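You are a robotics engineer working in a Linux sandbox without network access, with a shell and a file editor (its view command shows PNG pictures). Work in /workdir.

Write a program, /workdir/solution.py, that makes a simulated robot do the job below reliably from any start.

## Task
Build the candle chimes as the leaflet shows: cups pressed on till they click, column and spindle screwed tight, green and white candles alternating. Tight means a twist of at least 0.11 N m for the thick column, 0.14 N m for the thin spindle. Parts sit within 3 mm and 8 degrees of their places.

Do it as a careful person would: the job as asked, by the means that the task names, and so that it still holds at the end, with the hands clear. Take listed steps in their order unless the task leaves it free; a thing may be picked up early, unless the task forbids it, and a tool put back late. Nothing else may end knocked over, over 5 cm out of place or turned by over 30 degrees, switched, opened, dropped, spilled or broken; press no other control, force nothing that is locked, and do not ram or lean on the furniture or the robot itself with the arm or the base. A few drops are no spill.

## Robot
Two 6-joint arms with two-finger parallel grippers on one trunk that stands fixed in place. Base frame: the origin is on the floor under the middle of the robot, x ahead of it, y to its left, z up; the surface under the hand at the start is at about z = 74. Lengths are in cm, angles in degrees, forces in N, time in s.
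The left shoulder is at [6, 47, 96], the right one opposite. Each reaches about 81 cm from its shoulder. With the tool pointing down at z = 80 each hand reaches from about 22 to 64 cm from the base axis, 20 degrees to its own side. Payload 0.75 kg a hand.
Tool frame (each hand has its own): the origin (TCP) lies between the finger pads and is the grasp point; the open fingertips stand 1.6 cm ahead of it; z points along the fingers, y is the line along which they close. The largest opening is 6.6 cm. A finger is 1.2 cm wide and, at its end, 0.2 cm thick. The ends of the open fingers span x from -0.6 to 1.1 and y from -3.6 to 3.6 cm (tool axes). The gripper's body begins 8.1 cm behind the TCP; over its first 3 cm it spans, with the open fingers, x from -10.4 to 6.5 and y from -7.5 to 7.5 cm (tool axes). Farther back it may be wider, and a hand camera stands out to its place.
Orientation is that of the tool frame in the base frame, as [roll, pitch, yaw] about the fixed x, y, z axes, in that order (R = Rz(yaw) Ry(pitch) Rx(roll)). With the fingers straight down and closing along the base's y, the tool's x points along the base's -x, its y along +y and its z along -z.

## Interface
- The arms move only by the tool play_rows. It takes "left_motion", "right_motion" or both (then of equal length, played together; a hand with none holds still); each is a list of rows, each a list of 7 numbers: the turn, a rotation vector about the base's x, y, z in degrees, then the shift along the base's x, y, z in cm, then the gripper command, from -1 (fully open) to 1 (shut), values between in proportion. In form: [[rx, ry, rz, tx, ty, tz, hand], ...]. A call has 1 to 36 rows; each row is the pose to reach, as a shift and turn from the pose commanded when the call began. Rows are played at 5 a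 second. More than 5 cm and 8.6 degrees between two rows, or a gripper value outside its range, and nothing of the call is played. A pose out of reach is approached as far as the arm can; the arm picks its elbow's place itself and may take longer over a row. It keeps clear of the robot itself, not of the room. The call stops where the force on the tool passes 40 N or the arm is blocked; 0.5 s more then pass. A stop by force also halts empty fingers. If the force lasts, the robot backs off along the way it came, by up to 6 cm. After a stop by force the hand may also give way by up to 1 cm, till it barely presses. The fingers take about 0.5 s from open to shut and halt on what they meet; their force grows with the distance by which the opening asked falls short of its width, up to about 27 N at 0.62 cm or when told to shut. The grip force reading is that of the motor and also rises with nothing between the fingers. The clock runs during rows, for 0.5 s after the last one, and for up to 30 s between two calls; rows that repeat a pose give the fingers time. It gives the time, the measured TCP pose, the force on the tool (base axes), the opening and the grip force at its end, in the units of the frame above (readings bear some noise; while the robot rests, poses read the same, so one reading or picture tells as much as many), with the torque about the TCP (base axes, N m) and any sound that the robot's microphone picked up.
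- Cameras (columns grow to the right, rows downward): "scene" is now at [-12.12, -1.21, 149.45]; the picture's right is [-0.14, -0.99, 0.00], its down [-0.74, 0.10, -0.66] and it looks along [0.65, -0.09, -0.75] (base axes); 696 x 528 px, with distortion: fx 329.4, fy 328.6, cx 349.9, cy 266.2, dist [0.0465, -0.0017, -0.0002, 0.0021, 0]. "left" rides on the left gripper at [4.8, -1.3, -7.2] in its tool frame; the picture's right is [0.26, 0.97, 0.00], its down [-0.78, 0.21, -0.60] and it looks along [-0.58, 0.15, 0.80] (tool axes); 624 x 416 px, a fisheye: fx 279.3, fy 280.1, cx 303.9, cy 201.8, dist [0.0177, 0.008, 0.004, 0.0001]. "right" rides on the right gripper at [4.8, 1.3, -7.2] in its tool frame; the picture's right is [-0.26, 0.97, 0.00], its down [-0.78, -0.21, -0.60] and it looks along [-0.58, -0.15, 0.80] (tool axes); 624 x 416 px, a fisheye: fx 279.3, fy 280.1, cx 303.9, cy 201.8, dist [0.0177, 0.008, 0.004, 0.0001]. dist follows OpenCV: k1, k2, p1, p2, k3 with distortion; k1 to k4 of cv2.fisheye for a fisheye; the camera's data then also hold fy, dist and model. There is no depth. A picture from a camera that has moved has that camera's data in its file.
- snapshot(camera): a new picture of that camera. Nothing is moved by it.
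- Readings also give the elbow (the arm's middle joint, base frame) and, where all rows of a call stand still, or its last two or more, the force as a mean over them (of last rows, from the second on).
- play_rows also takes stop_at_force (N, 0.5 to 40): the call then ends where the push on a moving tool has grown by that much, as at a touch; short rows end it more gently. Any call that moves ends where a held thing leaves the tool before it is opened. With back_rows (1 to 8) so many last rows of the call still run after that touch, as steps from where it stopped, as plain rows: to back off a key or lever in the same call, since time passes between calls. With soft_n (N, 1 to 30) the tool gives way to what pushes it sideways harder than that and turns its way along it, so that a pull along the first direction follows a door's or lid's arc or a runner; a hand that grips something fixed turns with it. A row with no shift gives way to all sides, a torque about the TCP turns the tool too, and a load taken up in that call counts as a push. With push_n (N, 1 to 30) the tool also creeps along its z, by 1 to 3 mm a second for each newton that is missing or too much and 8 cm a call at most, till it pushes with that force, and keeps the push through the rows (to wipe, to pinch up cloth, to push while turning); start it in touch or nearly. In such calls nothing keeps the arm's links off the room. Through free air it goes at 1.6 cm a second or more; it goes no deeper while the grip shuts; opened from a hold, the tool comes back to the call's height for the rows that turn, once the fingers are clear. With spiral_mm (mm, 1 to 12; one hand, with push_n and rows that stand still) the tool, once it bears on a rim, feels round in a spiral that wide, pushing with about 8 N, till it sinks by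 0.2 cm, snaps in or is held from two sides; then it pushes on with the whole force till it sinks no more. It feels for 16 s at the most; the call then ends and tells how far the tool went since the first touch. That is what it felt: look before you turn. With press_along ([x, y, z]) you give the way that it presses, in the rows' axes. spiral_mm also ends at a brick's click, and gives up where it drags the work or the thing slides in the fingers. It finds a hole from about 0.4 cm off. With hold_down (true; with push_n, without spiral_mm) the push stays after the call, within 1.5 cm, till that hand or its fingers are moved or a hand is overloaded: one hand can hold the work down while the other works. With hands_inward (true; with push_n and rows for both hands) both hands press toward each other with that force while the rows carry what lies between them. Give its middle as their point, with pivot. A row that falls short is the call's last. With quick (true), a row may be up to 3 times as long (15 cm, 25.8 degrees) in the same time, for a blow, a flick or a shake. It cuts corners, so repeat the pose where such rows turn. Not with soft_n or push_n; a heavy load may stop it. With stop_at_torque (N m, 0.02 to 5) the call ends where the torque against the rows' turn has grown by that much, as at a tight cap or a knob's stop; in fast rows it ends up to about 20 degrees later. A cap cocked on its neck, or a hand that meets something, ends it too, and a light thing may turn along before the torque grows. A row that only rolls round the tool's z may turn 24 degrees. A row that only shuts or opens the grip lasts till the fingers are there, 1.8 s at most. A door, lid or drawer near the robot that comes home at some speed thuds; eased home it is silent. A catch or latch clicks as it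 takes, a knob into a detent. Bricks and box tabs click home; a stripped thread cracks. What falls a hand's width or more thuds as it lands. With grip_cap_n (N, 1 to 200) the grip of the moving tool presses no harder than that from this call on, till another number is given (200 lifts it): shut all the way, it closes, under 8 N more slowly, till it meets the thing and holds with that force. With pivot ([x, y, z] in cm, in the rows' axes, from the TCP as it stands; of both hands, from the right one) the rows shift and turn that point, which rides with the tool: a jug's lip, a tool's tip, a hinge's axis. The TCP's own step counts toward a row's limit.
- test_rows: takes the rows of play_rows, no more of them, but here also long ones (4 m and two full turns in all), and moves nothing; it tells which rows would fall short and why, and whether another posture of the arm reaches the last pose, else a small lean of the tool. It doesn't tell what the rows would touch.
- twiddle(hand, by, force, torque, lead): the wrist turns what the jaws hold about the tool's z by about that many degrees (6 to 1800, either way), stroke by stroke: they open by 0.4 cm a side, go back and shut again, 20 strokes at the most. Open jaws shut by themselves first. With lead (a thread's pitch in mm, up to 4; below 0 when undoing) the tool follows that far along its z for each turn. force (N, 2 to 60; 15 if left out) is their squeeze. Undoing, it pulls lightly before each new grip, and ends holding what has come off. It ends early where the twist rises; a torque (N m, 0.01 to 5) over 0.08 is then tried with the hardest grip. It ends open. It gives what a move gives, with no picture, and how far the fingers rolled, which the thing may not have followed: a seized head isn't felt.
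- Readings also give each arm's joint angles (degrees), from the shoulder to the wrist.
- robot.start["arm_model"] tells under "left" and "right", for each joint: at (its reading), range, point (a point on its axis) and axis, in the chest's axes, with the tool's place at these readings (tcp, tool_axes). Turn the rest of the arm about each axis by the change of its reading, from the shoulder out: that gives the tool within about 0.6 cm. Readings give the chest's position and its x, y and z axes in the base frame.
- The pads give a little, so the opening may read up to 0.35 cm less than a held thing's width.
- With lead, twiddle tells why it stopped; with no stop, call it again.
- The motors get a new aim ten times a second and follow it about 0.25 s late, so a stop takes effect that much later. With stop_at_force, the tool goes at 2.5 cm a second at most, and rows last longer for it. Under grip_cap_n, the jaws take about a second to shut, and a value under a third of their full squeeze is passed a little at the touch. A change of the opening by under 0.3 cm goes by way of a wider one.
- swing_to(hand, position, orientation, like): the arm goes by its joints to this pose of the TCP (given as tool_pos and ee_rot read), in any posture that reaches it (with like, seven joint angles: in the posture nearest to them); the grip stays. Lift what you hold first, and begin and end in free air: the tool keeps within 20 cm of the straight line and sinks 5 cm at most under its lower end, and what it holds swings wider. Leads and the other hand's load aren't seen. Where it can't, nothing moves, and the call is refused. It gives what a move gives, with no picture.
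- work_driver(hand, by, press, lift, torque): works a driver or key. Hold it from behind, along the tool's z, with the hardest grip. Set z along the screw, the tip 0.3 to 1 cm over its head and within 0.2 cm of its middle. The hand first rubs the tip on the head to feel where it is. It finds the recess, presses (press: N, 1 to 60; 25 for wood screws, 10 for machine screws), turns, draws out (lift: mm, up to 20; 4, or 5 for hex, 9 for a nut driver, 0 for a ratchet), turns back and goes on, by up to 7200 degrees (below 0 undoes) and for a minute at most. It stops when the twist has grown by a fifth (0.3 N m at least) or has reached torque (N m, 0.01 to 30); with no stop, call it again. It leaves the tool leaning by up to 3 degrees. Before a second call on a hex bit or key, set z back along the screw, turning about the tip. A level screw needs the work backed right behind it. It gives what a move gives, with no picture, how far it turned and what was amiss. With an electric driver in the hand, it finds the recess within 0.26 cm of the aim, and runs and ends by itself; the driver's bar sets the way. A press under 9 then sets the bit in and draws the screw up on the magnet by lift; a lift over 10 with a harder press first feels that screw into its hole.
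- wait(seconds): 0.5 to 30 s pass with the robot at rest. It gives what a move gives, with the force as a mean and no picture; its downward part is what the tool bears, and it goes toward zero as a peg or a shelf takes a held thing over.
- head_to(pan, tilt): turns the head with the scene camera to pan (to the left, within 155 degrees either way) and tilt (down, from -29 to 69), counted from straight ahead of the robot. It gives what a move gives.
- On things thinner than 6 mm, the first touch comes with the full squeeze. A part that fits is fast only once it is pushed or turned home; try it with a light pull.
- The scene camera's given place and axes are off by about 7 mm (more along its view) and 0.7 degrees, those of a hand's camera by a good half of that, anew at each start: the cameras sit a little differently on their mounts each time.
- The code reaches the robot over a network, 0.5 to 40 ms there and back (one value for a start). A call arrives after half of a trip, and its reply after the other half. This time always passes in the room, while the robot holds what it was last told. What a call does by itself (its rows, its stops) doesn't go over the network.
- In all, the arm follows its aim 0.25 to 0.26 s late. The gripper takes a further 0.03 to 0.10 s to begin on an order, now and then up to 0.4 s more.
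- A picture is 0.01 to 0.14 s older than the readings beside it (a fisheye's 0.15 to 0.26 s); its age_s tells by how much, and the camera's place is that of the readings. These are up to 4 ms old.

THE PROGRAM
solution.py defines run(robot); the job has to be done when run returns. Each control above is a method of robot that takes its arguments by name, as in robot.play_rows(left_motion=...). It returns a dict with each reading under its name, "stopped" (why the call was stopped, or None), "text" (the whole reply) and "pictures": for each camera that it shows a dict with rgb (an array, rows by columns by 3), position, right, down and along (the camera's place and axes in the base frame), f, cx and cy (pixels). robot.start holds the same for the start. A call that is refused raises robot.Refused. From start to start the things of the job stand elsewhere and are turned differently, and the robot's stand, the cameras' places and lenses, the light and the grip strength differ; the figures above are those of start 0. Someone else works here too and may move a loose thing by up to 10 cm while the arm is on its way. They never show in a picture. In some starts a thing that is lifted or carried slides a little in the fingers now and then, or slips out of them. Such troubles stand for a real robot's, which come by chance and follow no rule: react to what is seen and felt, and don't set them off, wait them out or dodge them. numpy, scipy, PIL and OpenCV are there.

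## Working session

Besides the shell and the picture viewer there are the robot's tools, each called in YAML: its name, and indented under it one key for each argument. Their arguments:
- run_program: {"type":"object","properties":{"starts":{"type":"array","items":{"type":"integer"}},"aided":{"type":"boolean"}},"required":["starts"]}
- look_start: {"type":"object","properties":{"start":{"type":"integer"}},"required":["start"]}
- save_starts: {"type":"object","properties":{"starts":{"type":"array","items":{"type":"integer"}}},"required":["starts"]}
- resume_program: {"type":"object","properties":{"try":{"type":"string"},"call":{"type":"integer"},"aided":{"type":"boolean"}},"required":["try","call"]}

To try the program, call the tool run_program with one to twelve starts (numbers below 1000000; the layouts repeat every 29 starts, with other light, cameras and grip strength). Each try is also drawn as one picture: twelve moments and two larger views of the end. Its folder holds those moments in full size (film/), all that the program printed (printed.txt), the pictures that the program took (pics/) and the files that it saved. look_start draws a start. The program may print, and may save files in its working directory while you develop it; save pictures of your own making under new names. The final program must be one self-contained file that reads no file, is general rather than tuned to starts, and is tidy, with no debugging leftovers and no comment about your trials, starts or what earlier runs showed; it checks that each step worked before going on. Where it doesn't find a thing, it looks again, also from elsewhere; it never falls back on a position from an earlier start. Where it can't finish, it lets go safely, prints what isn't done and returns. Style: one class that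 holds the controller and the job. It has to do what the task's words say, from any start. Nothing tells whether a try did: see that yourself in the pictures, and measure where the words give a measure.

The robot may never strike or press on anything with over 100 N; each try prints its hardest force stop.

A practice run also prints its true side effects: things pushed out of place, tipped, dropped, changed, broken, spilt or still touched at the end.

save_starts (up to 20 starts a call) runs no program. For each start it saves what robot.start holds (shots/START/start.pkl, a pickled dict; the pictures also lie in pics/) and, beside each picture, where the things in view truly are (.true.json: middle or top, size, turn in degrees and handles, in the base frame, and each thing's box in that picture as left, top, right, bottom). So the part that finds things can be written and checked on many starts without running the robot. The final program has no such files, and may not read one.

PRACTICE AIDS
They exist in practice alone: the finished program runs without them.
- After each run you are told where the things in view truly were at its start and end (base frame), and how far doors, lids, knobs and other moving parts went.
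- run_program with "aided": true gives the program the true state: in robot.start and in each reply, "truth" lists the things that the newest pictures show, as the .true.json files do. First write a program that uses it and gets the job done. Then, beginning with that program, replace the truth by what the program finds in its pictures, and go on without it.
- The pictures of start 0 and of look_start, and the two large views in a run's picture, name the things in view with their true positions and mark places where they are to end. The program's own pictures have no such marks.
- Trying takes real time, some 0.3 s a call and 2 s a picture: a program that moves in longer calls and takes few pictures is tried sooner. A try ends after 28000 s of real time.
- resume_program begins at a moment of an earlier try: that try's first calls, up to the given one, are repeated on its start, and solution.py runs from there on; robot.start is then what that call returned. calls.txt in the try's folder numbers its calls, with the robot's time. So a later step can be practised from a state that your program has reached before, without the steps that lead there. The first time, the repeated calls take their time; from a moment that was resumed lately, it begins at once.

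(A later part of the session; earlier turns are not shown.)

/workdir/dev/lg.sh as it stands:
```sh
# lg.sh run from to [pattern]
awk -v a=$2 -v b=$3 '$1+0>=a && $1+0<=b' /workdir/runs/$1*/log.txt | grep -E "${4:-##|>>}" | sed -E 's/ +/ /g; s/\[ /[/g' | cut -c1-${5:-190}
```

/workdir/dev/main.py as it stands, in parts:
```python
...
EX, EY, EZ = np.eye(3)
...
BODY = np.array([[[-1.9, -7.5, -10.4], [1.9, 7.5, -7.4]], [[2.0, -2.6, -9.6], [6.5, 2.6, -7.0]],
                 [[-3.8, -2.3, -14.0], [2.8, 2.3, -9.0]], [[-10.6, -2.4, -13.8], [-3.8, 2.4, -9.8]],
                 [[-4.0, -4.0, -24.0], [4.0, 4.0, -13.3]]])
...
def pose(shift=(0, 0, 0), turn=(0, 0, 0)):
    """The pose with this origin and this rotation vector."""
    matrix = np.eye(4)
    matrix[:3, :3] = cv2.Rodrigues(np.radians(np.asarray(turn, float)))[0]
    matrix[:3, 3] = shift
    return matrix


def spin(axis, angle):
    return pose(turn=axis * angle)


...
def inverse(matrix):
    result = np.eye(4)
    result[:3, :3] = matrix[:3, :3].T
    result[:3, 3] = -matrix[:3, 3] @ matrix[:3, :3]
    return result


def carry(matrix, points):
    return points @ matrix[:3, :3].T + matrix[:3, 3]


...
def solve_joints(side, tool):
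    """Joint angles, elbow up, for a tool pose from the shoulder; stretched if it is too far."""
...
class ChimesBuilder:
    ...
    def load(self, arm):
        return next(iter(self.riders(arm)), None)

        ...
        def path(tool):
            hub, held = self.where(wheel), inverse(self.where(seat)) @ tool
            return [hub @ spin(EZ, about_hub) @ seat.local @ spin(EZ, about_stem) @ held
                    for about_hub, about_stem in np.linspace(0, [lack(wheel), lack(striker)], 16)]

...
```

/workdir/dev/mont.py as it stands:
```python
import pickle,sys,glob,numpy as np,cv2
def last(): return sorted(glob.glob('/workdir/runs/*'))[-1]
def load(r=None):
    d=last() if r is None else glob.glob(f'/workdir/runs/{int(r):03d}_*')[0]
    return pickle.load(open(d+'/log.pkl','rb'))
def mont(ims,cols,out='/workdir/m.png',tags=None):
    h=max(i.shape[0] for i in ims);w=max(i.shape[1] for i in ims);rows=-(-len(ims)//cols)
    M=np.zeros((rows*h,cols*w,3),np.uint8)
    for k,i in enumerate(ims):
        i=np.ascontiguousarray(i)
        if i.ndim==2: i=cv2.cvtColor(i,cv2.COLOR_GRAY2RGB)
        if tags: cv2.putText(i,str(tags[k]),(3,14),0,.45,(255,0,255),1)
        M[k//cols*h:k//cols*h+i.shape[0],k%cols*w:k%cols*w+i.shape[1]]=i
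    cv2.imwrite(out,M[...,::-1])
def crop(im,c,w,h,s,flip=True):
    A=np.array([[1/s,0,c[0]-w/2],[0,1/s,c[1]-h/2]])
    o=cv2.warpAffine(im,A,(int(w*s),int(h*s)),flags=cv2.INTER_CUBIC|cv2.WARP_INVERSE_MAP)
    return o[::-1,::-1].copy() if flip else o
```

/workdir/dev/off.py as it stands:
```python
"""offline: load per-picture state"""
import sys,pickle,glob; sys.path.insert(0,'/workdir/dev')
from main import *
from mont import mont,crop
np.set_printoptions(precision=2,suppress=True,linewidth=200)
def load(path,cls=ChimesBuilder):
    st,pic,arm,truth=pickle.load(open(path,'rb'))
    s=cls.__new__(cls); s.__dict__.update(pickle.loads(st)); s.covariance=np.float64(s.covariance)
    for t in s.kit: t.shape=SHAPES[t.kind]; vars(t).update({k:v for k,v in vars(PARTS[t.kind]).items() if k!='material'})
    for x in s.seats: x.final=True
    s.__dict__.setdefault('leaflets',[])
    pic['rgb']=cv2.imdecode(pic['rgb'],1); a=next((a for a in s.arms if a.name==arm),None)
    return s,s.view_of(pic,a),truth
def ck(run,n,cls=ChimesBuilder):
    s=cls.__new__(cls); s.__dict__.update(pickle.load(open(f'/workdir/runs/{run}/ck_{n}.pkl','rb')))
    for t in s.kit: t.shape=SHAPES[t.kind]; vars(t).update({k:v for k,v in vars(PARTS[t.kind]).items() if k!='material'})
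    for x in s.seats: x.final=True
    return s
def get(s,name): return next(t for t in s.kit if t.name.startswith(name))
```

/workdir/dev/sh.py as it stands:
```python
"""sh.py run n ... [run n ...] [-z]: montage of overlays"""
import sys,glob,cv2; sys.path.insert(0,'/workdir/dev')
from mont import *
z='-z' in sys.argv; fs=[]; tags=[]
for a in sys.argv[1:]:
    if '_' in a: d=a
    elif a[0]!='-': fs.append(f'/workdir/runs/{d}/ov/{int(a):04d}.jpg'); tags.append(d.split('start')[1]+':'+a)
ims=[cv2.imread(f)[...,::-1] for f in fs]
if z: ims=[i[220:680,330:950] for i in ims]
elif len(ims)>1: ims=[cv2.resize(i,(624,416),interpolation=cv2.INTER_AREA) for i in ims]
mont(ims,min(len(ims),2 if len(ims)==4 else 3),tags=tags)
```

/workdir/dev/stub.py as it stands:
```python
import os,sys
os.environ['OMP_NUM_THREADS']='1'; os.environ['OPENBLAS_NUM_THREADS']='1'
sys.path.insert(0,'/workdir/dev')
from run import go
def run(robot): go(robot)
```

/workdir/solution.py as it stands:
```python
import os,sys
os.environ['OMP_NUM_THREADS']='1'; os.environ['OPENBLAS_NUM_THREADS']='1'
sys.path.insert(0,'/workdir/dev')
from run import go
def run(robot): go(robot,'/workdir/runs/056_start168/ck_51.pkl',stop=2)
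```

resume_program:
  try: "056_start168"
  call: 51
  aided: true

```text
start 168: the program ran to its end; ended at 176 s after 26 calls; force stops 1, the hardest at 40 N; side effects: none; picture: runs/057_start168/film.png
truly, at the start (base frame, cm): chimes foot middle [25.4, 19.8, 75.1], turned -27.0 degrees; green chime candle middle [50.0, 38.1, 77.6], turned -81.0 degrees; white chime candle middle [50.8, 33.2, 77.6], turned -81.0 degrees; green chime candle middle [51.6, 28.3, 77.6], turned -81.0 degrees; white chime candle middle [52.4, 23.3, 77.6], turned -81.0 degrees; bell bar middle [27.8, -7.7, 74.9], turned 5.0 degrees; bell middle [22.3, -34.5, 75.3], turned 53.0 degrees; bell middle [31.6, -29.0, 75.3], turned 30.0 degrees; fan wheel middle [49.8, -33.9, 75.7], turned -163.0 degrees; clover striker middle [49.0, -5.2, 79.0], turned -72.0 degrees; clover striker middle [50.7, -11.0, 79.0], turned -72.0 degrees; candle cup middle [27.1, 3.0, 75.4], turned 169.0 degrees; candle cup middle [44.0, 36.6, 75.4], turned 149.0 degrees; candle cup middle [24.8, 41.9, 75.4], turned -96.0 degrees; candle cup middle [42.9, 21.3, 75.4], turned -47.0 degrees; thick column middle [21.9, 35.0, 77.8], turned 45.0 degrees
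truly, at the end (base frame, cm): chimes foot middle [30.9, 4.3, 75.1], turned -26.0 degrees; green chime candle middle [50.0, 38.1, 77.6], turned -81.0 degrees; white chime candle middle [50.8, 33.2, 77.6], turned -81.0 degrees; bell bar middle [27.8, -7.7, 74.9], turned 5.0 degrees; bell middle [22.3, -34.5, 75.3], turned 53.0 degrees; bell middle [31.6, -29.0, 75.3], turned 30.0 degrees; fan wheel middle [49.8, -33.9, 75.7], turned -163.0 degrees; clover striker middle [49.0, -5.2, 79.0], turned -72.0 degrees; clover striker middle [50.7, -11.0, 79.0], turned -72.0 degrees; candle cup middle [41.0, -8.2, 75.4], turned 171.0 degrees; candle cup middle [44.0, 36.6, 75.4], turned 149.0 degrees; candle cup middle [24.8, 41.9, 75.4], turned -96.0 degrees; candle cup middle [42.9, 21.3, 75.4], turned -47.0 degrees; thick column middle [21.9, 35.0, 77.8], turned 45.0 degrees; thin spindle middle [24.4, -21.3, 78.3], turned -150.0 degrees; bar rest middle [35.0, -17.0, 74.6], turned -90.0 degrees
77:place_foot [] cpu 5
```

```bash
cd /workdir; python3 - <<'E'
import pickle,numpy as np
C=pickle.load(open('runs/057_start168/calls.pkl','rb'))
for n,k,kw,r in C:
    if k=='play_rows' and r['left_opening']<1:
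        f=[t for t in r.get('truth') or [] if 'foot' in t['name']]
        print(n,k,len(kw.get('left_motion',[])),r['left_tool_pos'],r['left_force'],f and (f[0]['centre'],f[0]['yaw'],f[0]['tilt']),(r['stopped'] or '')[:30])
E
head -c 0 /dev/null; python3 dev/sh.py 057_start168 53 57
```

```text
59 play_rows 2 [25.31, 20.02, 77.19] [-1.1, 2.0, 0.5] ([25.4, 19.8, 75.1], -27.0, 0) 
60 play_rows 32 [25.57, 19.42, 77.18] [7.7, -13.9, 0.0] ([25.7, 19.3, 75.1], -27.0, 0) stopped in row 5 (left hand): 
61 play_rows 1 [25.57, 19.42, 77.18] [7.1, -12.9, -0.1] ([25.7, 19.3, 75.1], -27.0, 0) 
71 play_rows 2 [25.58, 19.45, 77.21] [-1.9, 2.2, 0.1] ([25.7, 19.2, 75.1], -27.0, 0) 
72 play_rows 36 [29.9, 7.24, 77.13] [-11.4, 23.2, 7.1] ([30.0, 7.1, 75.1], -26.0, 0) 
73 play_rows 9 [30.83, 4.44, 77.11] [-10.7, 24.9, 5.4] ([30.9, 4.3, 75.1], -26.0, 0) 
74 play_rows 1 [30.83, 4.44, 77.1] [1.2, 3.7, 3.7] ([30.9, 4.3, 75.1], -26.0, 0) [ WARN:0@0.017] global loadsave.cpp:275 findDecoder imread_('/workdir/runs/057_start168/ov/0053.jpg'): can't open/read file: check file path/integrity
Traceback (most recent call last):
  File "/workdir/dev/sh.py", line 8, in <module>
    ims=[cv2.imread(f)[...,::-1] for f in fs]
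         ~~~~~~~~~~~~~^^^^^^^^^^
TypeError: 'NoneType' object is not subscriptable
```

```bash
cd /workdir; cp dev/stub.py solution.py; cp -r src dev/src_058
```

```text
(no output)
```

run_program:
  starts: [192,193,194,195,196,197,198,199,200,201,202,203]
  aided: true

```text
start 192: the program ran to its end; ended at 912 s after 547 calls; force stops 0; side effects: none; picture: runs/058_start192/film.png
truly, at the start (base frame, cm): chimes foot middle [33.2, -5.0, 75.1], turned -56.0 degrees; green chime candle middle [41.4, 27.7, 77.6], turned -112.0 degrees; white chime candle middle [39.5, 23.0, 77.6], turned -112.0 degrees; green chime candle middle [37.6, 18.4, 77.6], turned -112.0 degrees; white chime candle middle [35.8, 13.8, 77.6], turned -112.0 degrees; bell bar middle [35.2, -34.7, 76.0], turned 148.0 degrees; bell middle [26.1, -31.4, 75.3], turned -82.0 degrees; bell middle [23.3, -46.2, 75.3], turned -164.0 degrees; fan wheel middle [42.5, -55.1, 75.7], turned 84.0 degrees; clover striker middle [49.0, -16.8, 79.0], turned -84.0 degrees; clover striker middle [49.6, -22.8, 79.0], turned -84.0 degrees; candle cup middle [52.5, 26.7, 75.4], turned -18.0 degrees; candle cup middle [50.8, 39.7, 75.4], turned 127.0 degrees; candle cup middle [29.4, 11.6, 75.4], turned 150.0 degrees; candle cup middle [21.3, 12.1, 75.4], turned 22.0 degrees; thick column middle [56.4, 17.0, 77.8], turned -156.0 degrees
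truly, at the end (base frame, cm): chimes foot middle [31.8, -0.9, 75.1], turned -61.0 degrees; green chime candle middle [26.8, 0.6, 79.2], turned -17.0 degrees; white chime candle middle [33.3, 4.2, 79.2], turned -16.0 degrees; green chime candle middle [36.8, -2.3, 79.2], turned 164.0 degrees; white chime candle middle [30.3, -6.0, 79.2], turned 178.0 degrees; bell bar middle [31.7, -0.9, 82.5], turned 121.0 degrees; bell middle [34.1, -4.7, 83.6], turned -111.0 degrees; bell middle [29.4, 3.0, 83.6], turned 2.0 degrees; fan wheel middle [31.8, -0.9, 90.3], turned -149.0 degrees; clover striker middle [37.7, 2.6, 87.8], turned -58.0 degrees; clover striker middle [25.9, -4.4, 87.8], turned -60.0 degrees; candle cup middle [26.7, 0.6, 76.2], turned -109.0 degrees; candle cup middle [33.2, 4.1, 76.2], turned 62.0 degrees; candle cup middle [30.3, -5.9, 76.2], turned -115.0 degrees; candle cup middle [36.8, -2.3, 76.2], turned 111.0 degrees; thick column middle [31.8, -0.9, 79.2], turned 112.0 degrees
60 cup 4 has not gone onto its seat.
232 bar 1 has not gone onto its seat.
547 The chimes are built.
544:striker 547:clear_hands [0.39, 0.38] cpu 131

start 193: the program ran to its end; ended at 1017 s after 563 calls; force stops 0; side effects: none; picture: runs/058_start193/film.png
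truly, at the start (base frame, cm): chimes foot middle [57.3, -4.1, 75.1], turned -87.0 degrees; green chime candle middle [67.8, 27.2, 77.6], turned -119.0 degrees; white chime candle middle [65.4, 22.8, 77.6], turned -119.0 degrees; green chime candle middle [63.0, 18.4, 77.6], turned -119.0 degrees; white chime candle middle [60.6, 14.0, 77.6], turned -119.0 degrees; bell bar middle [45.3, -44.6, 74.9], turned 33.0 degrees; bell middle [36.4, -31.7, 75.3], turned 128.0 degrees; bell middle [37.4, -20.6, 75.3], turned 93.0 degrees; fan wheel middle [59.4, -46.7, 75.7], turned 94.0 degrees; clover striker middle [59.7, -23.5, 79.0], turned -66.0 degrees; clover striker middle [62.1, -29.1, 79.0], turned -66.0 degrees; candle cup middle [62.9, 36.8, 75.4], turned 166.0 degrees; candle cup middle [35.9, 17.6, 75.4], turned 116.0 degrees; candle cup middle [44.0, 4.5, 75.4], turned 179.0 degrees; candle cup middle [52.0, 13.1, 75.4], turned -35.0 degrees; thick column middle [51.0, 20.8, 77.8], turned 166.0 degrees
truly, at the end (base frame, cm): chimes foot middle [37.7, 4.3, 75.1], turned -87.0 degrees; green chime candle middle [33.8, 7.8, 79.2], turned -72.0 degrees; white chime candle middle [41.2, 8.2, 79.2], turned 92.0 degrees; green chime candle middle [41.7, 0.8, 79.2], turned 123.0 degrees; white chime candle middle [34.2, 0.4, 79.2], turned -103.0 degrees; bell bar middle [37.8, 4.4, 82.5], turned -86.0 degrees; bell middle [38.2, -0.1, 83.6], turned 134.0 degrees; bell middle [37.5, 8.8, 83.6], turned 128.0 degrees; fan wheel middle [37.7, 4.3, 90.3], turned -177.0 degrees; clover striker middle [44.6, 4.6, 87.8], turned -86.0 degrees; clover striker middle [30.9, 4.0, 87.8], turned 94.0 degrees; candle cup middle [41.3, 8.2, 76.2], turned 119.0 degrees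; candle cup middle [34.2, 0.4, 76.2], turned 101.0 degrees; candle cup middle [33.9, 7.8, 76.2], turned 160.0 degrees; candle cup middle [41.6, 0.8, 76.2], turned -63.0 degrees; thick column middle [37.7, 4.3, 79.2], turned -61.0 degrees
563 The chimes are built.
560:striker 563:clear_hands [0.24, 0.25] cpu 134

start 194: the program ran to its end; ended at 1091 s after 612 calls; force stops 0; side effects: none; picture: runs/058_start194/film.png
truly, at the start (base frame, cm): chimes foot middle [45.6, 7.4, 75.1], turned -79.0 degrees; green chime candle middle [49.1, 37.3, 77.6], turned -94.0 degrees; white chime candle middle [48.7, 32.3, 77.6], turned -94.0 degrees; green chime candle middle [48.4, 27.4, 77.6], turned -94.0 degrees; white chime candle middle [48.1, 22.4, 77.6], turned -94.0 degrees; bell bar middle [64.2, 5.7, 74.9], turned -143.0 degrees; bell middle [28.1, -4.9, 75.3], turned 62.0 degrees; bell middle [42.9, -35.4, 75.3], turned -124.0 degrees; fan wheel middle [64.6, -33.4, 75.7], turned 109.0 degrees; clover striker middle [53.8, -7.8, 79.0], turned -64.0 degrees; clover striker middle [56.4, -13.3, 79.0], turned -64.0 degrees; candle cup middle [63.3, 44.5, 75.4], turned -47.0 degrees; candle cup middle [37.9, 32.3, 75.4], turned -5.0 degrees; candle cup middle [59.4, 31.7, 75.4], turned -121.0 degrees; candle cup middle [56.1, 25.9, 75.4], turned 124.0 degrees; thick column middle [41.5, 44.1, 77.8], turned 15.0 degrees
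truly, at the end (base frame, cm): chimes foot middle [34.0, 4.5, 75.1], turned -77.0 degrees; green chime candle middle [38.5, 1.7, 79.2], turned 14.0 degrees; white chime candle middle [31.2, 0.0, 79.2], turned 73.0 degrees; green chime candle middle [29.6, 7.2, 79.2], turned 103.0 degrees; white chime candle middle [36.7, 8.9, 79.2], turned 133.0 degrees; bell bar middle [34.0, 4.6, 82.5], turned -73.0 degrees; bell middle [35.4, 0.3, 83.6], turned 152.0 degrees; bell middle [32.8, 8.8, 83.6], turned -47.0 degrees; fan wheel middle [34.0, 4.5, 90.3], turned -167.0 degrees; clover striker middle [40.8, 6.1, 87.8], turned -78.0 degrees; clover striker middle [27.3, 3.0, 87.8], turned -76.0 degrees; candle cup middle [31.2, 0.0, 76.2], turned -108.0 degrees; candle cup middle [36.7, 9.0, 76.2], turned -35.0 degrees; candle cup middle [38.4, 1.8, 76.2], turned -145.0 degrees; candle cup middle [29.5, 7.2, 76.2], turned 94.0 degrees; thick column middle [34.0, 4.5, 79.2], turned 115.0 degrees
605 striker 2 has shifted.
612 The chimes are built.
609:striker 612:clear_hands [0.32, 0.29] cpu 146

start 195: the program ran to its end; ended at 1048 s after 619 calls; force stops 0; side effects: none; picture: runs/058_start195/film.png
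truly, at the start (base frame, cm): chimes foot middle [44.0, -17.6, 75.1], turned 62.0 degrees; green chime candle middle [42.6, 11.6, 77.6], turned -82.0 degrees; white chime candle middle [43.3, 6.6, 77.6], turned -82.0 degrees; green chime candle middle [44.0, 1.7, 77.6], turned -82.0 degrees; white chime candle middle [44.7, -3.3, 77.6], turned -82.0 degrees; bell bar middle [27.0, -41.9, 75.6], turned 159.0 degrees; bell middle [28.5, -56.6, 75.3], turned -89.0 degrees; bell middle [28.3, -50.1, 75.3], turned -19.0 degrees; fan wheel middle [55.8, -57.2, 75.7], turned -20.0 degrees; clover striker middle [50.0, -34.2, 79.0], turned -106.0 degrees; clover striker middle [48.3, -40.1, 79.0], turned -106.0 degrees; candle cup middle [28.8, 23.3, 75.4], turned -95.0 degrees; candle cup middle [53.1, -0.9, 75.4], turned 45.0 degrees; candle cup middle [21.9, -11.6, 75.4], turned 71.0 degrees; candle cup middle [25.8, 4.3, 75.4], turned -91.0 degrees; thick column middle [37.0, 24.6, 77.8], turned -86.0 degrees
truly, at the end (base frame, cm): chimes foot middle [32.5, -0.1, 75.1], turned 58.0 degrees; green chime candle middle [37.6, 1.1, 79.2], turned 119.0 degrees; white chime candle middle [31.3, 5.0, 79.2], turned -151.0 degrees; green chime candle middle [27.4, -1.3, 79.2], turned -77.0 degrees; white chime candle middle [33.7, -5.1, 79.2], turned -108.0 degrees; bell bar middle [32.5, -0.1, 82.5], turned -28.0 degrees; bell middle [36.5, -2.3, 83.6], turned 122.0 degrees; bell middle [28.5, 2.0, 83.6], turned -137.0 degrees; fan wheel middle [32.5, -0.1, 90.3], turned 59.0 degrees; clover striker middle [36.0, 5.8, 87.8], turned -32.0 degrees; clover striker middle [28.9, -5.9, 87.8], turned -31.0 degrees; candle cup middle [27.4, -1.3, 76.2], turned -128.0 degrees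; candle cup middle [33.7, -5.2, 76.2], turned 52.0 degrees; candle cup middle [31.3, 5.0, 76.2], turned -177.0 degrees; thick column middle [32.5, -0.1, 79.2], turned -56.0 degrees; thin spindle middle [32.5, -0.1, 86.5], turned 73.0 degrees
262 bar 1 has not gone onto its seat.
619 The chimes are built.
616:striker 619:clear_hands [0.36, 0.36] cpu 144

start 196: the program ran to its end; ended at 1075 s after 636 calls; force stops 0; side effects: none; picture: runs/058_start196/film.png
truly, at the start (base frame, cm): chimes foot middle [48.2, -11.4, 75.1], turned -167.0 degrees; green chime candle middle [46.7, 22.0, 77.6], turned -127.0 degrees; white chime candle middle [43.7, 18.0, 77.6], turned -127.0 degrees; green chime candle middle [40.8, 13.9, 77.6], turned -127.0 degrees; white chime candle middle [37.8, 9.9, 77.6], turned -127.0 degrees; bell bar middle [23.0, -40.5, 74.9], turned 99.0 degrees; bell middle [24.1, -22.3, 75.3], turned -111.0 degrees; bell middle [30.8, -44.9, 75.3], turned -11.0 degrees; fan wheel middle [52.4, -50.5, 75.7], turned -173.0 degrees; clover striker middle [57.3, -27.9, 79.0], turned -106.0 degrees; clover striker middle [55.5, -33.8, 79.0], turned -106.0 degrees; candle cup middle [32.7, -0.5, 75.4], turned 122.0 degrees; candle cup middle [62.2, 27.4, 75.4], turned 113.0 degrees; candle cup middle [52.2, 21.0, 75.4], turned -96.0 degrees; candle cup middle [30.9, 22.1, 75.4], turned 41.0 degrees; thick column middle [27.7, 14.7, 77.8], turned -34.0 degrees
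truly, at the end (base frame, cm): chimes foot middle [30.2, 0.1, 75.1], turned -172.0 degrees; green chime candle middle [26.0, 3.3, 79.2], turned -8.0 degrees; white chime candle middle [33.4, 4.2, 79.2], turned -22.0 degrees; green chime candle middle [34.4, -3.1, 79.2], turned 128.0 degrees; white chime candle middle [27.1, -4.0, 79.2], turned -67.0 degrees; bell bar middle [30.2, 0.0, 82.5], turned -79.0 degrees; bell middle [29.3, 4.5, 83.6], turned -10.0 degrees; bell middle [31.1, -4.3, 83.6], turned -149.0 degrees; fan wheel middle [30.2, 0.1, 90.3], turned -175.0 degrees; clover striker middle [23.4, -0.6, 87.8], turned -85.0 degrees; clover striker middle [37.1, 0.8, 87.8], turned -83.0 degrees; candle cup middle [27.1, -4.1, 76.2], turned 132.0 degrees; candle cup middle [33.4, 4.3, 76.2], turned 16.0 degrees; candle cup middle [26.1, 3.3, 76.2], turned -132.0 degrees; thick column middle [30.2, 0.1, 79.2], turned -134.0 degrees; thin spindle middle [30.2, 0.1, 86.5], turned 109.0 degrees
49 foot 1 has shifted.
53 foot 1 is not where it was.
151 cup 1 has not gone onto its seat.
636 The chimes are built.
633:striker 636:clear_hands [0.28, 0.48] cpu 158

start 197: the program ran to its end; ended at 417 s after 276 calls; force stops 0; side effects: none; picture: runs/058_start197/film.png
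truly, at the start (base frame, cm): chimes foot middle [25.4, 19.8, 75.1], turned -27.0 degrees; green chime candle middle [50.0, 38.1, 77.6], turned -81.0 degrees; white chime candle middle [50.8, 33.2, 77.6], turned -81.0 degrees; green chime candle middle [51.6, 28.3, 77.6], turned -81.0 degrees; white chime candle middle [52.4, 23.3, 77.6], turned -81.0 degrees; bell bar middle [27.8, -7.7, 74.9], turned 5.0 degrees; bell middle [22.3, -34.5, 75.3], turned 53.0 degrees; bell middle [31.6, -29.0, 75.3], turned 30.0 degrees; fan wheel middle [49.8, -33.9, 75.7], turned -163.0 degrees; clover striker middle [49.0, -5.2, 79.0], turned -72.0 degrees; clover striker middle [50.7, -11.0, 79.0], turned -72.0 degrees; candle cup middle [27.1, 3.0, 75.4], turned 169.0 degrees; candle cup middle [44.0, 36.6, 75.4], turned 149.0 degrees; candle cup middle [24.8, 41.9, 75.4], turned -96.0 degrees; candle cup middle [42.9, 21.3, 75.4], turned -47.0 degrees; thick column middle [21.9, 35.0, 77.8], turned 45.0 degrees
truly, at the end (base frame, cm): chimes foot middle [32.3, 4.5, 75.1], turned -28.0 degrees; green chime candle middle [50.0, 38.1, 77.6], turned -81.0 degrees; white chime candle middle [50.8, 33.2, 77.6], turned -81.0 degrees; green chime candle middle [51.6, 28.3, 77.6], turned -81.0 degrees; white chime candle middle [52.4, 23.3, 77.6], turned -81.0 degrees; bell bar middle [27.8, -7.7, 74.9], turned 5.0 degrees; bell middle [22.3, -34.5, 75.3], turned 53.0 degrees; bell middle [31.6, -29.0, 75.3], turned 30.0 degrees; fan wheel middle [49.8, -33.9, 75.7], turned -163.0 degrees; clover striker middle [49.0, -5.2, 79.0], turned -72.0 degrees; clover striker middle [50.7, -11.0, 79.0], turned -72.0 degrees; candle cup middle [37.3, 6.1, 76.2], turned 40.0 degrees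; candle cup middle [27.3, 3.0, 76.2], turned 107.0 degrees; candle cup middle [24.8, 41.9, 75.4], turned -96.0 degrees; candle cup middle [30.7, 9.5, 76.2], turned -76.0 degrees; thick column middle [21.9, 35.0, 77.8], turned 45.0 degrees
97 cup 4 has not gone onto its seat.
150 the left arm was stopped near its goal.
158 the left arm was stopped near its goal.
166 the left arm was stopped near its goal.
174 the left arm was stopped near its goal.
272 Cannot go on: too many mishaps.
276 Not done: cup 3, column 1, bar 1, spindle 1, bell 1, bell 2, candle 1,
145:cup 276:clear_hands [] cpu 47

start 198: the program ran to its end; ended at 964 s after 567 calls; force stops 0; side effects: none; picture: runs/058_start198/film.png
truly, at the start (base frame, cm): chimes foot middle [52.1, 3.0, 75.1], turned 167.0 degrees; green chime candle middle [55.2, 30.9, 77.6], turned -91.0 degrees; white chime candle middle [55.2, 25.9, 77.6], turned -91.0 degrees; green chime candle middle [55.1, 20.9, 77.6], turned -91.0 degrees; white chime candle middle [55.0, 15.9, 77.6], turned -91.0 degrees; bell bar middle [62.8, -34.6, 74.9], turned -47.0 degrees; bell middle [35.3, -15.6, 75.3], turned 164.0 degrees; bell middle [36.7, -7.3, 75.3], turned 63.0 degrees; fan wheel middle [47.8, -43.9, 75.7], turned -64.0 degrees; clover striker middle [51.7, -20.1, 79.0], turned -54.0 degrees; clover striker middle [55.3, -25.0, 79.0], turned -54.0 degrees; candle cup middle [44.8, 17.2, 75.4], turned -120.0 degrees; candle cup middle [38.3, 28.9, 75.4], turned -69.0 degrees; candle cup middle [35.1, 22.8, 75.4], turned -84.0 degrees; candle cup middle [34.6, 7.6, 75.4], turned 36.0 degrees; thick column middle [58.1, 38.0, 77.8], turned 71.0 degrees
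truly, at the end (base frame, cm): chimes foot middle [31.5, 6.2, 75.1], turned 163.0 degrees; green chime candle middle [34.0, 1.6, 79.2], turned 103.0 degrees; white chime candle middle [26.9, 3.8, 79.2], turned -18.0 degrees; green chime candle middle [29.0, 10.9, 79.2], turned -48.0 degrees; white chime candle middle [36.2, 8.6, 79.2], turned 72.0 degrees; bell bar middle [31.4, 6.2, 82.5], turned 75.0 degrees; bell middle [30.3, 1.9, 83.6], turned 164.0 degrees; bell middle [32.5, 10.5, 83.6], turned 78.0 degrees; fan wheel middle [31.5, 6.2, 90.3], turned -21.0 degrees; clover striker middle [38.0, 3.8, 87.8], turned 72.0 degrees; clover striker middle [25.1, 8.6, 87.8], turned 69.0 degrees; candle cup middle [36.1, 8.7, 76.2], turned -144.0 degrees; candle cup middle [26.9, 3.8, 76.2], turned -101.0 degrees; candle cup middle [29.1, 10.9, 76.2], turned -102.0 degrees; candle cup middle [34.0, 1.6, 76.2], turned 34.0 degrees; thick column middle [31.5, 6.2, 79.2], turned 86.0 degrees
567 The chimes are built.
564:striker 567:clear_hands [0.2, 0.22] cpu 136

start 199: the program ran to its end; ended at 1150 s after 653 calls; force stops 0; side effects: none; picture: runs/058_start199/film.png
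truly, at the start (base frame, cm): chimes foot middle [57.4, -3.3, 75.1], turned -26.0 degrees; green chime candle middle [47.3, 27.1, 77.6], turned -89.0 degrees; white chime candle middle [47.4, 22.1, 77.6], turned -89.0 degrees; green chime candle middle [47.5, 17.1, 77.6], turned -89.0 degrees; white chime candle middle [47.6, 12.1, 77.6], turned -89.0 degrees; bell bar middle [34.9, -4.1, 74.9], turned -44.0 degrees; bell middle [38.9, -28.5, 75.3], turned -129.0 degrees; bell middle [56.3, -25.3, 75.3], turned 23.0 degrees; fan wheel middle [60.4, -47.5, 75.7], turned -180.0 degrees; clover striker middle [62.4, -19.4, 79.0], turned -82.0 degrees; clover striker middle [63.2, -25.5, 79.0], turned -82.0 degrees; candle cup middle [53.9, 31.5, 75.4], turned 47.0 degrees; candle cup middle [43.5, 36.6, 75.4], turned -118.0 degrees; candle cup middle [58.7, 11.2, 75.4], turned 95.0 degrees; candle cup middle [61.9, 43.8, 75.4], turned 0.0 degrees; thick column middle [34.7, 3.8, 77.8], turned -10.0 degrees
truly, at the end (base frame, cm): chimes foot middle [38.3, 5.4, 75.1], turned -25.0 degrees; green chime candle middle [43.2, 7.2, 79.2], turned 64.0 degrees; white chime candle middle [36.5, 10.3, 79.2], turned -176.0 degrees; green chime candle middle [33.5, 3.6, 79.2], turned -55.0 degrees; white chime candle middle [40.1, 0.4, 79.2], turned -10.0 degrees; bell bar middle [38.2, 5.5, 82.5], turned -22.0 degrees; bell middle [34.1, 7.2, 83.6], turned 89.0 degrees; bell middle [42.5, 3.8, 83.6], turned 135.0 degrees; fan wheel middle [38.3, 5.4, 90.3], turned -114.0 degrees; clover striker middle [35.5, -0.9, 87.8], turned 157.0 degrees; clover striker middle [41.0, 11.7, 87.8], turned 155.0 degrees; candle cup middle [33.4, 3.6, 76.2], turned 11.0 degrees; candle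 cup middle [43.2, 7.2, 76.2], turned -139.0 degrees; candle cup middle [40.1, 0.5, 76.2], turned 67.0 degrees; candle cup middle [36.5, 10.3, 76.2], turned -49.0 degrees; thick column middle [38.3, 5.4, 79.2], turned 153.0 degrees
182 spindle 1 is not where it was.
653 The chimes are built.
650:striker 653:clear_hands [0.25, 0.28] cpu 158

start 200: the program ran to its end; ended at 1043 s after 596 calls; force stops 0; side effects: none; picture: runs/058_start200/film.png
truly, at the start (base frame, cm): chimes foot middle [52.5, 3.8, 75.1], turned -175.0 degrees; green chime candle middle [57.1, 32.1, 77.6], turned -97.0 degrees; white chime candle middle [56.5, 27.1, 77.6], turned -97.0 degrees; green chime candle middle [55.9, 22.1, 77.6], turned -97.0 degrees; white chime candle middle [55.3, 17.2, 77.6], turned -97.0 degrees; bell bar middle [35.4, -16.2, 76.1], turned -116.0 degrees; bell middle [41.3, -32.6, 75.3], turned -142.0 degrees; bell middle [32.4, 5.9, 75.3], turned 68.0 degrees; fan wheel middle [58.8, -48.5, 75.7], turned -126.0 degrees; clover striker middle [54.6, -24.7, 79.0], turned -75.0 degrees; clover striker middle [56.1, -30.6, 79.0], turned -75.0 degrees; candle cup middle [46.7, 23.5, 75.4], turned 24.0 degrees; candle cup middle [48.6, 33.5, 75.4], turned 153.0 degrees; candle cup middle [53.9, -17.5, 75.4], turned -128.0 degrees; candle cup middle [30.0, 19.5, 75.4], turned 76.0 degrees; thick column middle [62.0, 17.4, 77.8], turned 65.0 degrees
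truly, at the end (base frame, cm): chimes foot middle [32.7, 5.1, 75.1], turned 177.0 degrees; green chime candle middle [36.3, 1.2, 79.2], turned 56.0 degrees; white chime candle middle [28.9, 1.6, 79.2], turned -18.0 degrees; green chime candle middle [29.2, 9.0, 79.2], turned 11.0 degrees; white chime candle middle [36.7, 8.6, 79.2], turned 117.0 degrees; bell bar middle [32.7, 5.0, 82.5], turned -90.0 degrees; bell middle [32.7, 9.5, 83.6], turned -98.0 degrees; bell middle [32.7, 0.6, 83.6], turned 59.0 degrees; fan wheel middle [32.7, 5.1, 90.3], turned -6.0 degrees; clover striker middle [39.5, 4.3, 87.8], turned 87.0 degrees; clover striker middle [25.9, 5.8, 87.8], turned -97.0 degrees; candle cup middle [29.3, 9.0, 76.2], turned -10.0 degrees; candle cup middle [28.9, 1.6, 76.2], turned 104.0 degrees; candle cup middle [36.2, 1.2, 76.2], turned -89.0 degrees; candle cup middle [36.6, 8.6, 76.2], turned 58.0 degrees; thick column middle [32.7, 5.1, 79.2], turned -175.0 degrees
596 The chimes are built.
593:striker 596:clear_hands [0.24, 0.26] cpu 147

start 201: the program ran to its end; ended at 1120 s after 640 calls; force stops 0; side effects: none; picture: runs/058_start201/film.png
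truly, at the start (base frame, cm): chimes foot middle [55.1, 3.7, 75.1], turned 149.0 degrees; green chime candle middle [52.7, 42.1, 77.6], turned -81.0 degrees; white chime candle middle [53.4, 37.2, 77.6], turned -81.0 degrees; green chime candle middle [54.2, 32.2, 77.6], turned -81.0 degrees; white chime candle middle [54.9, 27.3, 77.6], turned -81.0 degrees; bell bar middle [54.9, -27.6, 74.9], turned 150.0 degrees; bell middle [34.1, -27.7, 75.3], turned -6.0 degrees; bell middle [35.6, -7.7, 75.3], turned 23.0 degrees; fan wheel middle [42.1, -42.3, 75.7], turned 165.0 degrees; clover striker middle [57.3, -14.5, 79.0], turned -86.0 degrees; clover striker middle [57.7, -20.5, 79.0], turned -86.0 degrees; candle cup middle [33.9, 39.1, 75.4], turned -11.0 degrees; candle cup middle [25.6, 7.8, 75.4], turned 170.0 degrees; candle cup middle [32.7, 5.1, 75.4], turned 123.0 degrees; candle cup middle [74.5, 29.3, 75.4], turned 47.0 degrees; thick column middle [46.4, 20.2, 77.8], turned -140.0 degrees
truly, at the end (base frame, cm): chimes foot middle [36.0, 6.3, 75.1], turned 151.0 degrees; green chime candle middle [37.5, 1.3, 79.2], turned 106.0 degrees; white chime candle middle [30.9, 4.9, 79.2], turned -14.0 degrees; green chime candle middle [34.5, 11.3, 79.2], turned 1.0 degrees; white chime candle middle [41.0, 7.7, 79.2], turned 46.0 degrees; bell bar middle [36.0, 6.3, 82.5], turned -116.0 degrees; bell middle [34.0, 2.4, 83.6], turned -31.0 degrees; bell middle [38.0, 10.4, 83.6], turned -62.0 degrees; fan wheel middle [35.9, 6.3, 90.3], turned -29.0 degrees; clover striker middle [29.9, 9.7, 87.8], turned -121.0 degrees; clover striker middle [41.9, 2.9, 87.8], turned -119.0 degrees; candle cup middle [30.9, 4.9, 76.2], turned -52.0 degrees; candle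 cup middle [34.5, 11.4, 76.2], turned -173.0 degrees; candle cup middle [41.0, 7.8, 76.2], turned -13.0 degrees; candle cup middle [37.4, 1.3, 76.2], turned -10.0 degrees; thick column middle [36.0, 6.3, 79.2], turned 37.0 degrees
467 candle 2 or its seat has shifted.
601 striker 1 has not gone onto its seat.
640 The chimes are built.
637:striker 640:clear_hands [0.36, 0.24] cpu 158

start 202: the program ran to its end; ended at 919 s after 550 calls; force stops 0; side effects: none; picture: runs/058_start202/film.png
truly, at the start (base frame, cm): chimes foot middle [25.8, -4.9, 75.1], turned 35.0 degrees; green chime candle middle [37.4, 32.1, 77.6], turned -65.0 degrees; white chime candle middle [39.6, 27.6, 77.6], turned -65.0 degrees; green chime candle middle [41.7, 23.1, 77.6], turned -65.0 degrees; white chime candle middle [43.9, 18.6, 77.6], turned -65.0 degrees; bell bar middle [33.7, -23.1, 74.9], turned 107.0 degrees; bell middle [28.4, -32.8, 75.3], turned 96.0 degrees; bell middle [31.8, -43.0, 75.3], turned -110.0 degrees; fan wheel middle [49.6, -47.2, 75.7], turned 3.0 degrees; clover striker middle [49.4, -22.0, 79.0], turned -104.0 degrees; clover striker middle [47.8, -27.9, 79.0], turned -104.0 degrees; candle cup middle [47.1, -7.9, 75.4], turned -79.0 degrees; candle cup middle [24.6, 34.5, 75.4], turned -12.0 degrees; candle cup middle [54.5, -3.0, 75.4], turned 109.0 degrees; candle cup middle [28.2, 15.7, 75.4], turned -141.0 degrees; thick column middle [57.7, 11.8, 77.8], turned 40.0 degrees
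truly, at the end (base frame, cm): chimes foot middle [30.5, 0.7, 75.1], turned 27.0 degrees; green chime candle middle [35.6, -0.9, 79.2], turned 43.0 degrees; white chime candle middle [28.9, -4.3, 79.2], turned 118.0 degrees; green chime candle middle [25.6, 2.2, 79.2], turned 162.0 degrees; white chime candle middle [32.1, 5.6, 79.2], turned 43.0 degrees; bell bar middle [30.5, 0.7, 82.5], turned 121.0 degrees; bell middle [32.8, -3.2, 83.6], turned 51.0 degrees; bell middle [28.3, 4.6, 83.6], turned 87.0 degrees; fan wheel middle [30.5, 0.7, 90.3], turned 25.0 degrees; clover striker middle [24.2, -2.4, 87.8], turned 116.0 degrees; clover striker middle [36.7, 3.6, 87.8], turned 116.0 degrees; candle cup middle [25.5, 2.2, 76.2], turned 24.0 degrees; candle cup middle [28.9, -4.3, 76.2], turned 44.0 degrees; candle cup middle [35.5, -0.9, 76.2], turned 108.0 degrees; candle cup middle [32.1, 5.6, 76.2], turned -159.0 degrees; thick column middle [30.5, 0.7, 79.2], turned 169.0 degrees
550 The chimes are built.
547:striker 550:clear_hands [0.37, 0.27] cpu 115

start 203: the program ran to its end; ended at 1071 s after 635 calls; force stops 0; side effects: none; picture: runs/058_start203/film.png
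truly, at the start (base frame, cm): chimes foot middle [38.9, -5.7, 75.1], turned -80.0 degrees; green chime candle middle [41.4, 27.6, 77.6], turned -103.0 degrees; white chime candle middle [40.4, 22.7, 77.6], turned -103.0 degrees; green chime candle middle [39.3, 17.8, 77.6], turned -103.0 degrees; white chime candle middle [38.2, 12.9, 77.6], turned -103.0 degrees; bell bar middle [58.5, -4.9, 74.9], turned -23.0 degrees; bell middle [25.5, -13.5, 75.3], turned -169.0 degrees; bell middle [62.7, -27.3, 75.3], turned -63.0 degrees; fan wheel middle [47.2, -44.7, 75.7], turned 172.0 degrees; clover striker middle [46.2, -21.0, 79.0], turned -87.0 degrees; clover striker middle [46.4, -27.1, 79.0], turned -87.0 degrees; candle cup middle [61.7, 1.5, 75.4], turned 8.0 degrees; candle cup middle [25.4, 31.1, 75.4], turned 167.0 degrees; candle cup middle [30.7, 7.8, 75.4], turned -4.0 degrees; candle cup middle [49.6, 22.0, 75.4], turned 1.0 degrees; thick column middle [32.2, 19.4, 77.8], turned -47.0 degrees
truly, at the end (base frame, cm): chimes foot middle [31.6, 0.5, 75.1], turned -83.0 degrees; green chime candle middle [27.5, 3.7, 79.2], turned 82.0 degrees; white chime candle middle [34.8, 4.6, 79.2], turned -9.0 degrees; green chime candle middle [35.7, -2.8, 79.2], turned 141.0 degrees; white chime candle middle [28.3, -3.6, 79.2], turned -53.0 degrees; bell bar middle [31.5, 0.4, 82.5], turned -80.0 degrees; bell middle [32.3, -4.0, 83.6], turned 80.0 degrees; bell middle [30.8, 4.8, 83.6], turned -42.0 degrees; fan wheel middle [31.5, 0.4, 90.3], turned -175.0 degrees; clover striker middle [38.3, 1.1, 87.8], turned 97.0 degrees; clover striker middle [24.7, -0.2, 87.8], turned -85.0 degrees; candle cup middle [35.7, -2.8, 76.2], turned -31.0 degrees; candle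 cup middle [27.5, 3.7, 76.2], turned 144.0 degrees; candle cup middle [28.3, -3.6, 76.2], turned -15.0 degrees; candle cup middle [34.8, 4.6, 76.2], turned -23.0 degrees; thick column middle [31.6, 0.5, 79.2], turned -161.0 degrees
395 bell 1 has not gone onto its seat.
635 The chimes are built.
632:striker 635:clear_hands [0.24, 0.38] cpu 155
```

```bash
cd /workdir; sh dev/lg.sh 058_start197 145 160 '##|>>|settle' 330; grep -c "SAY" runs/058_start197/log.txt; grep ">>" runs/058_start197/log.txt | cut -c1-200 | sed -E 's/^[0-9]+//' | sort | uniq -c | sort -rn | head -5; sh dev/lg.sh 058_start194 596 612 '##' 230 | sed 's/wheel 1.*striker/striker/'; sh dev/lg.sh 058_start198 0 400 'roll|tighten|released' 130 | grep -B7 -A1 tighten
```

```text
145 ## left [0.01 0. 0.01] cup 2 est [27.35 2.98 76.21] yaw 62.2 lean 0.1 | true [27.3, 3.0, 76.2] 107.0 0 t=293
145 ## take left cup 3 tilt 0 w 2.0 [15.91 5.75 153.71 -0.83 21.13 -150.55] t=293
148 >> ["left hand out of reach, approached as far as the arm can: row 1 (row 1: the arm would meet the robot's body; short by 0.8 cm and 0.0 degrees)"]
150 >> ["left hand out of reach, approached as far as the arm can: row 1 (row 1: the arm would meet the robot's body; short by 0.6 cm and 1.0 degrees)"]
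150 ## SAY Trying again: the left arm was stopped near its goal.
152 ## take left cup 3 tilt 0 w 2.0 [15.81 5.83 153.85 -0.75 20.91 -150.71] t=305
156 >> ["left hand out of reach, approached as far as the arm can: row 1 (row 1: the arm would meet the robot's body; short by 0.9 cm and 0.0 degrees)"]
158 >> ["left hand out of reach, approached as far as the arm can: row 1 (row 1: the arm would meet the robot's body; short by 0.6 cm and 1.0 degrees)"]
158 ## SAY Trying again: the left arm was stopped near its goal.
160 ## take left cup 3 tilt 0 w 2.0 [15.76 5.81 153.88 -0.69 20.91 -150.81] t=312
19
     10    >> ["left hand out of reach, approached as far as the arm can: row 1 (row 1: the arm would meet the robot's body; short by 0.9 cm and 0.0 degrees)"]
      4    >> ["left hand out of reach, approached as far as the arm can: row 1 (row 1: the arm would meet the robot's body; short by 1.0 cm and 2.0 degrees)"]
      4    >> ["left hand out of reach, approached as far as the arm can: row 1 (row 1: the arm would meet the robot's body; short by 0.9 cm and 1.0 degrees)"]
      4    >> ["left hand out of reach, approached as far as the arm can: row 1 (row 1: the arm would meet the robot's body; short by 0.6 cm and 1.0 degrees)"]
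      3    >> ['heard: snap']
598 ## lowered True [0.06 -0.16 -0.13] F [0.4, 4.0, 4.9] [72.55 33.65 68.16 -17. 69.4 61.58] t=1048
602 ## left [-0.01 -0.04 -0.02] striker 1 est [27.5 3.27 87.9 ] yaw 103.4 lean 0.5 | true [27.3, 3.0, 87.8] -76.0 0 t=1053
602 ## true_up [179.32 -89.28] striker 1 est [27.5 3.27 87.9 ] yaw 103.4 lean 0.5 | true [27.3, 3.0, 87.8] -76.0 0 t=1053
602 ## true_up [179.32 -107.22] striker 2 est [40.82 6.28 87.83] yaw 85.5 lean 0.8 | true [40.8, 6.1, 87.8] -78.0 0 t=1053
602 ## take left striker 2 tilt 0 w 0.46 [48.84 39.98 55.82 2.15 84.96 -44.76] t=1053
605 ## SAY Trying again: striker 2 has shifted.
607 ## true_up [179.43 -91.64] striker 2 est [40.93 6.28 87.84] yaw 101.3 lean 0.5 | true [40.8, 6.1, 87.8] -78.0 0 t=1074
612 ## SAY The chimes are built.
203 ## roll True q6 122 tw 0.20 2.12 [166.0, 89.0, -47.0, None] t=364
204 ## roll True q6 114 tw 0.07 2.12 [166.0, 89.0, -47.0, None] t=365
205 ## roll True q6 107 tw 0.04 2.09 [166.0, 89.0, -47.0, None] t=366
206 ## roll True q6 101 tw 0.19 2.09 [166.0, 89.0, -47.0, None] t=367
207 ## roll True q6 93 tw 0.16 2.12 [166.0, 89.0, -47.0, None] t=368
208 ## roll True q6 86 tw 0.18 2.12 [166.0, 89.0, -47.0, None] t=368
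209 ## roll True q6 79 tw 0.11 2.12 [166.0, 89.0, -47.0, None] t=369
209 ## tighten 0.20 t=369
212 ## released [166.0, 89.0, -47.0, None] t=372
--
328 ## roll True q6 121 tw 0.22 2.0 [163.0, 86.0, 76.0, None] t=556
329 ## roll True q6 114 tw 0.21 2.07 [163.0, 86.0, 76.0, None] t=556
330 ## roll True q6 107 tw 0.13 2.12 [163.0, 86.0, 76.0, None] t=557
331 ## roll True q6 100 tw 0.14 2.14 [163.0, 86.0, 76.0, None] t=558
332 ## roll True q6 92 tw -0.00 2.12 [163.0, 86.0, 76.0, None] t=559
333 ## roll True q6 85 tw -0.05 2.07 [163.0, 86.0, 76.0, None] t=559
334 ## roll True q6 79 tw 0.13 2.0 [163.0, 86.0, 75.0, None] t=560
334 ## tighten 0.22 t=560
337 ## released [163.0, 86.0, 75.0, None] t=564
```

```bash
cd /workdir; export OMP_NUM_THREADS=1; grep -l "robot's body\|out of reach" runs/0[3-5]*/log.txt | tr '\n' ' '; cat > dev/t31.py <<'E'
from off import *
import os
bad=[];good=[]
for d in sorted(glob.glob('/workdir/runs/0[45]*')):
    if not os.path.exists(d+'/calls.pkl'): continue
    for n,k,kw,r in pickle.load(open(d+'/calls.pkl','rb')):
        if k!='play_rows': continue
        a='left' if 'left_motion' in kw else 'right'; ro,p,y=r[a+'_ee_rot']; T=pose(r[a+'_tool_pos'],EZ*y)@spin(EY,p)@spin(EX,ro)
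        sh=np.array([6,47*(1 if a=='left' else -1),96.])
        if np.linalg.norm((T[:3,3]-sh)[:2])>26 and 'out of reach' not in r['text']: continue
        ax=sh+np.outer(np.arange(-10,7,2),EZ); loc=carry(inverse(T),ax); g=np.maximum(BODY[:,:1]-loc,loc-BODY[:,1:]).clip(0); D=np.linalg.norm(g,axis=2).min(1)
        q=solve_joints(-1 if a=='left' else 1,inverse(pose(sh))@T)
        (bad if 'out of reach' in r['text'] else good).append((round(D.min(),1),D.argmin(),d[14:],n,T[:3,3].round(1),q.round(),r['text'].split('row 1: ')[-1][:40] if 'out of reach' in r['text'] else ''))
seen=set()
for b in bad:
    if (b[2],b[0]//1) not in seen: print(*b); seen.add((b[2],b[0]//1))
print()
for b in sorted(good,key=lambda b:b[0]):
    if b[2] not in seen and b[0]<12.5: print(*b); seen.add(b[2])
E
python3 dev/t31.py
```

```text
runs/030_start2/log.txt runs/038_start36/log.txt runs/040_start53/log.txt runs/058_start197/log.txt 45.5 1 040_start53 472 [ 33.4 -10.2  77.3] [ 55.  70.  36.  -5. 115.  -2.] time: 801.3
left_tool_pos: [25.53, 39.56
9.4 3 058_start197 148 [24.6 41.9 81. ] [  16.   -5.  153.   -1.   32. -150.] the arm would meet the robot's body; sho

8.9 3 058_start197 168 [24.  42.1 83.7] [  16.  -12.  152.   -1.   41. -151.] 
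9.2 3 052_start123 46 [ 20.9 -38.2  87.9] [ 30. -25. 151.   1.  52. 138.] 
9.4 1 053_start137 24 [ 21.6 -43.6  87.9] [ 11. -27. 153.   1.  54.  -0.] 
9.7 0 040_start52 90 [19.6 36.5 87.9] [ 38. -24. 150.  -1.  54. 113.] 
9.7 1 040_start57 33 [19.6 37.5 88.2] [ 32. -28. 153.   3.  53.  -2.] 
9.7 1 041_start50 24 [ 22.1 -49.1  87.9] [ -9. -26. 152.   1.  54.   0.] 
9.7 1 048_start108 23 [ 21.8 -43.8  87.9] [ 10. -26. 152.   1.  54.   0.] 
9.7 1 051_start115 33 [19.4 37.1 88.1] [ 34. -28. 153.   3.  52.  -1.] 
9.7 1 058_start195 25 [ 22.1 -48.9  87.9] [ -8. -27. 153.   1.  54.   1.] 
9.8 1 040_start50 359 [ 22.2 -49.1  88. ] [ -9. -26. 152.   2.  54.  -1.] 
9.8 0 041_start52 68 [16.5 33.  87.9] [ 54. -23. 150.  -1.  54.  76.] 
9.8 1 058_start202 33 [19.4 37.  88. ] [ 34. -28. 153.   3.  52.  -2.] 
9.9 1 041_start58 69 [ 20.  -39.4  88. ] [ 27. -24. 151.   2.  57.  -0.] 
10.0 0 053_start139 39 [ 22.3 -39.7  88.2] [ 25. -24. 150.  -1.  54. -75.] 
10.1 0 056_start168 35 [ 22.3 -39.6  88.1] [ 25. -23. 150.  -1.  53. -75.] 
10.2 0 051_start110 43 [ 16.6 -34.6  88. ] [ 51. -26. 152.  -1.  54.  49.] 
10.3 1 042_start62 443 [ 21.1 -53.9  88.2] [-22. -25. 151.  -2.  56.  43.] 
10.4 0 052_start127 24 [ 22.9 -41.2  88.2] [ 20. -22. 148.  -1.  55. -78.] 
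10.5 0 052_start110 40 [ 22.9 -40.1  88.2] [ 23. -22. 149.  -1.  53. -75.] 
10.6 3 054_start168 201 [21.9 35.2 78.5] [  37.    3.  152.   -1.   26. -144.] 
10.7 3 040_start51 208 [ 22.1 -35.9  80.6] [  35.   -2.  150.   -1.   35. -146.] 
10.7 0 048_start69 32 [ 17.4 -32.8  88.1] [ 52. -21. 148.  -1.  55.  74.] 
10.8 1 053_start123 30 [23.3 45.2 87.7] [  9. -24. 151.  -4.  53.   1.] 
11.1 1 045_start74 245 [ 15.3 -32.2  88.2] [ 56. -23. 149.   2.  55.   0.] 
11.2 1 054_start174 169 [20.8 37.9 88. ] [ 32. -22. 149.  -0.  55.  -4.] 
11.3 1 041_start59 26 [ 23.  -41.5  88. ] [ 17. -23. 150.   1.  53.   4.] 
11.3 1 054_start175 26 [ 23.1 -41.4  88.2] [ 17. -23. 149.   1.  54.   5.] 
11.6 1 051_start117 26 [ 23.3 -41.5  88.1] [ 17. -22. 149.   1.  54.   5.] 
11.8 0 048_start109 31 [ 25.4 -45.9  87.9] [   5.  -19.  147.   -3.   52. -110.] 
11.8 0 054_start173 33 [24.9 40.3 88.1] [ 18. -20. 147.   2.  50. -77.] 
12.0 3 045_start70 320 [ 29.4 -42.7  82.6] [ -2.  -3. 147.  27.  35. 128.] 
12.1 1 041_start80 37 [ 24.6 -45.9  87.8] [  6. -21. 149.  -3.  52.   2.] 
12.3 1 058_start196 30 [ 24.8 -45.8  87.9] [  6. -21. 148.  -3.  52.   3.] 
12.4 1 045_start68 224 [ 22.1 -36.7  88.1] [ 33. -21. 148.  -0.  52.  -4.] 
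```

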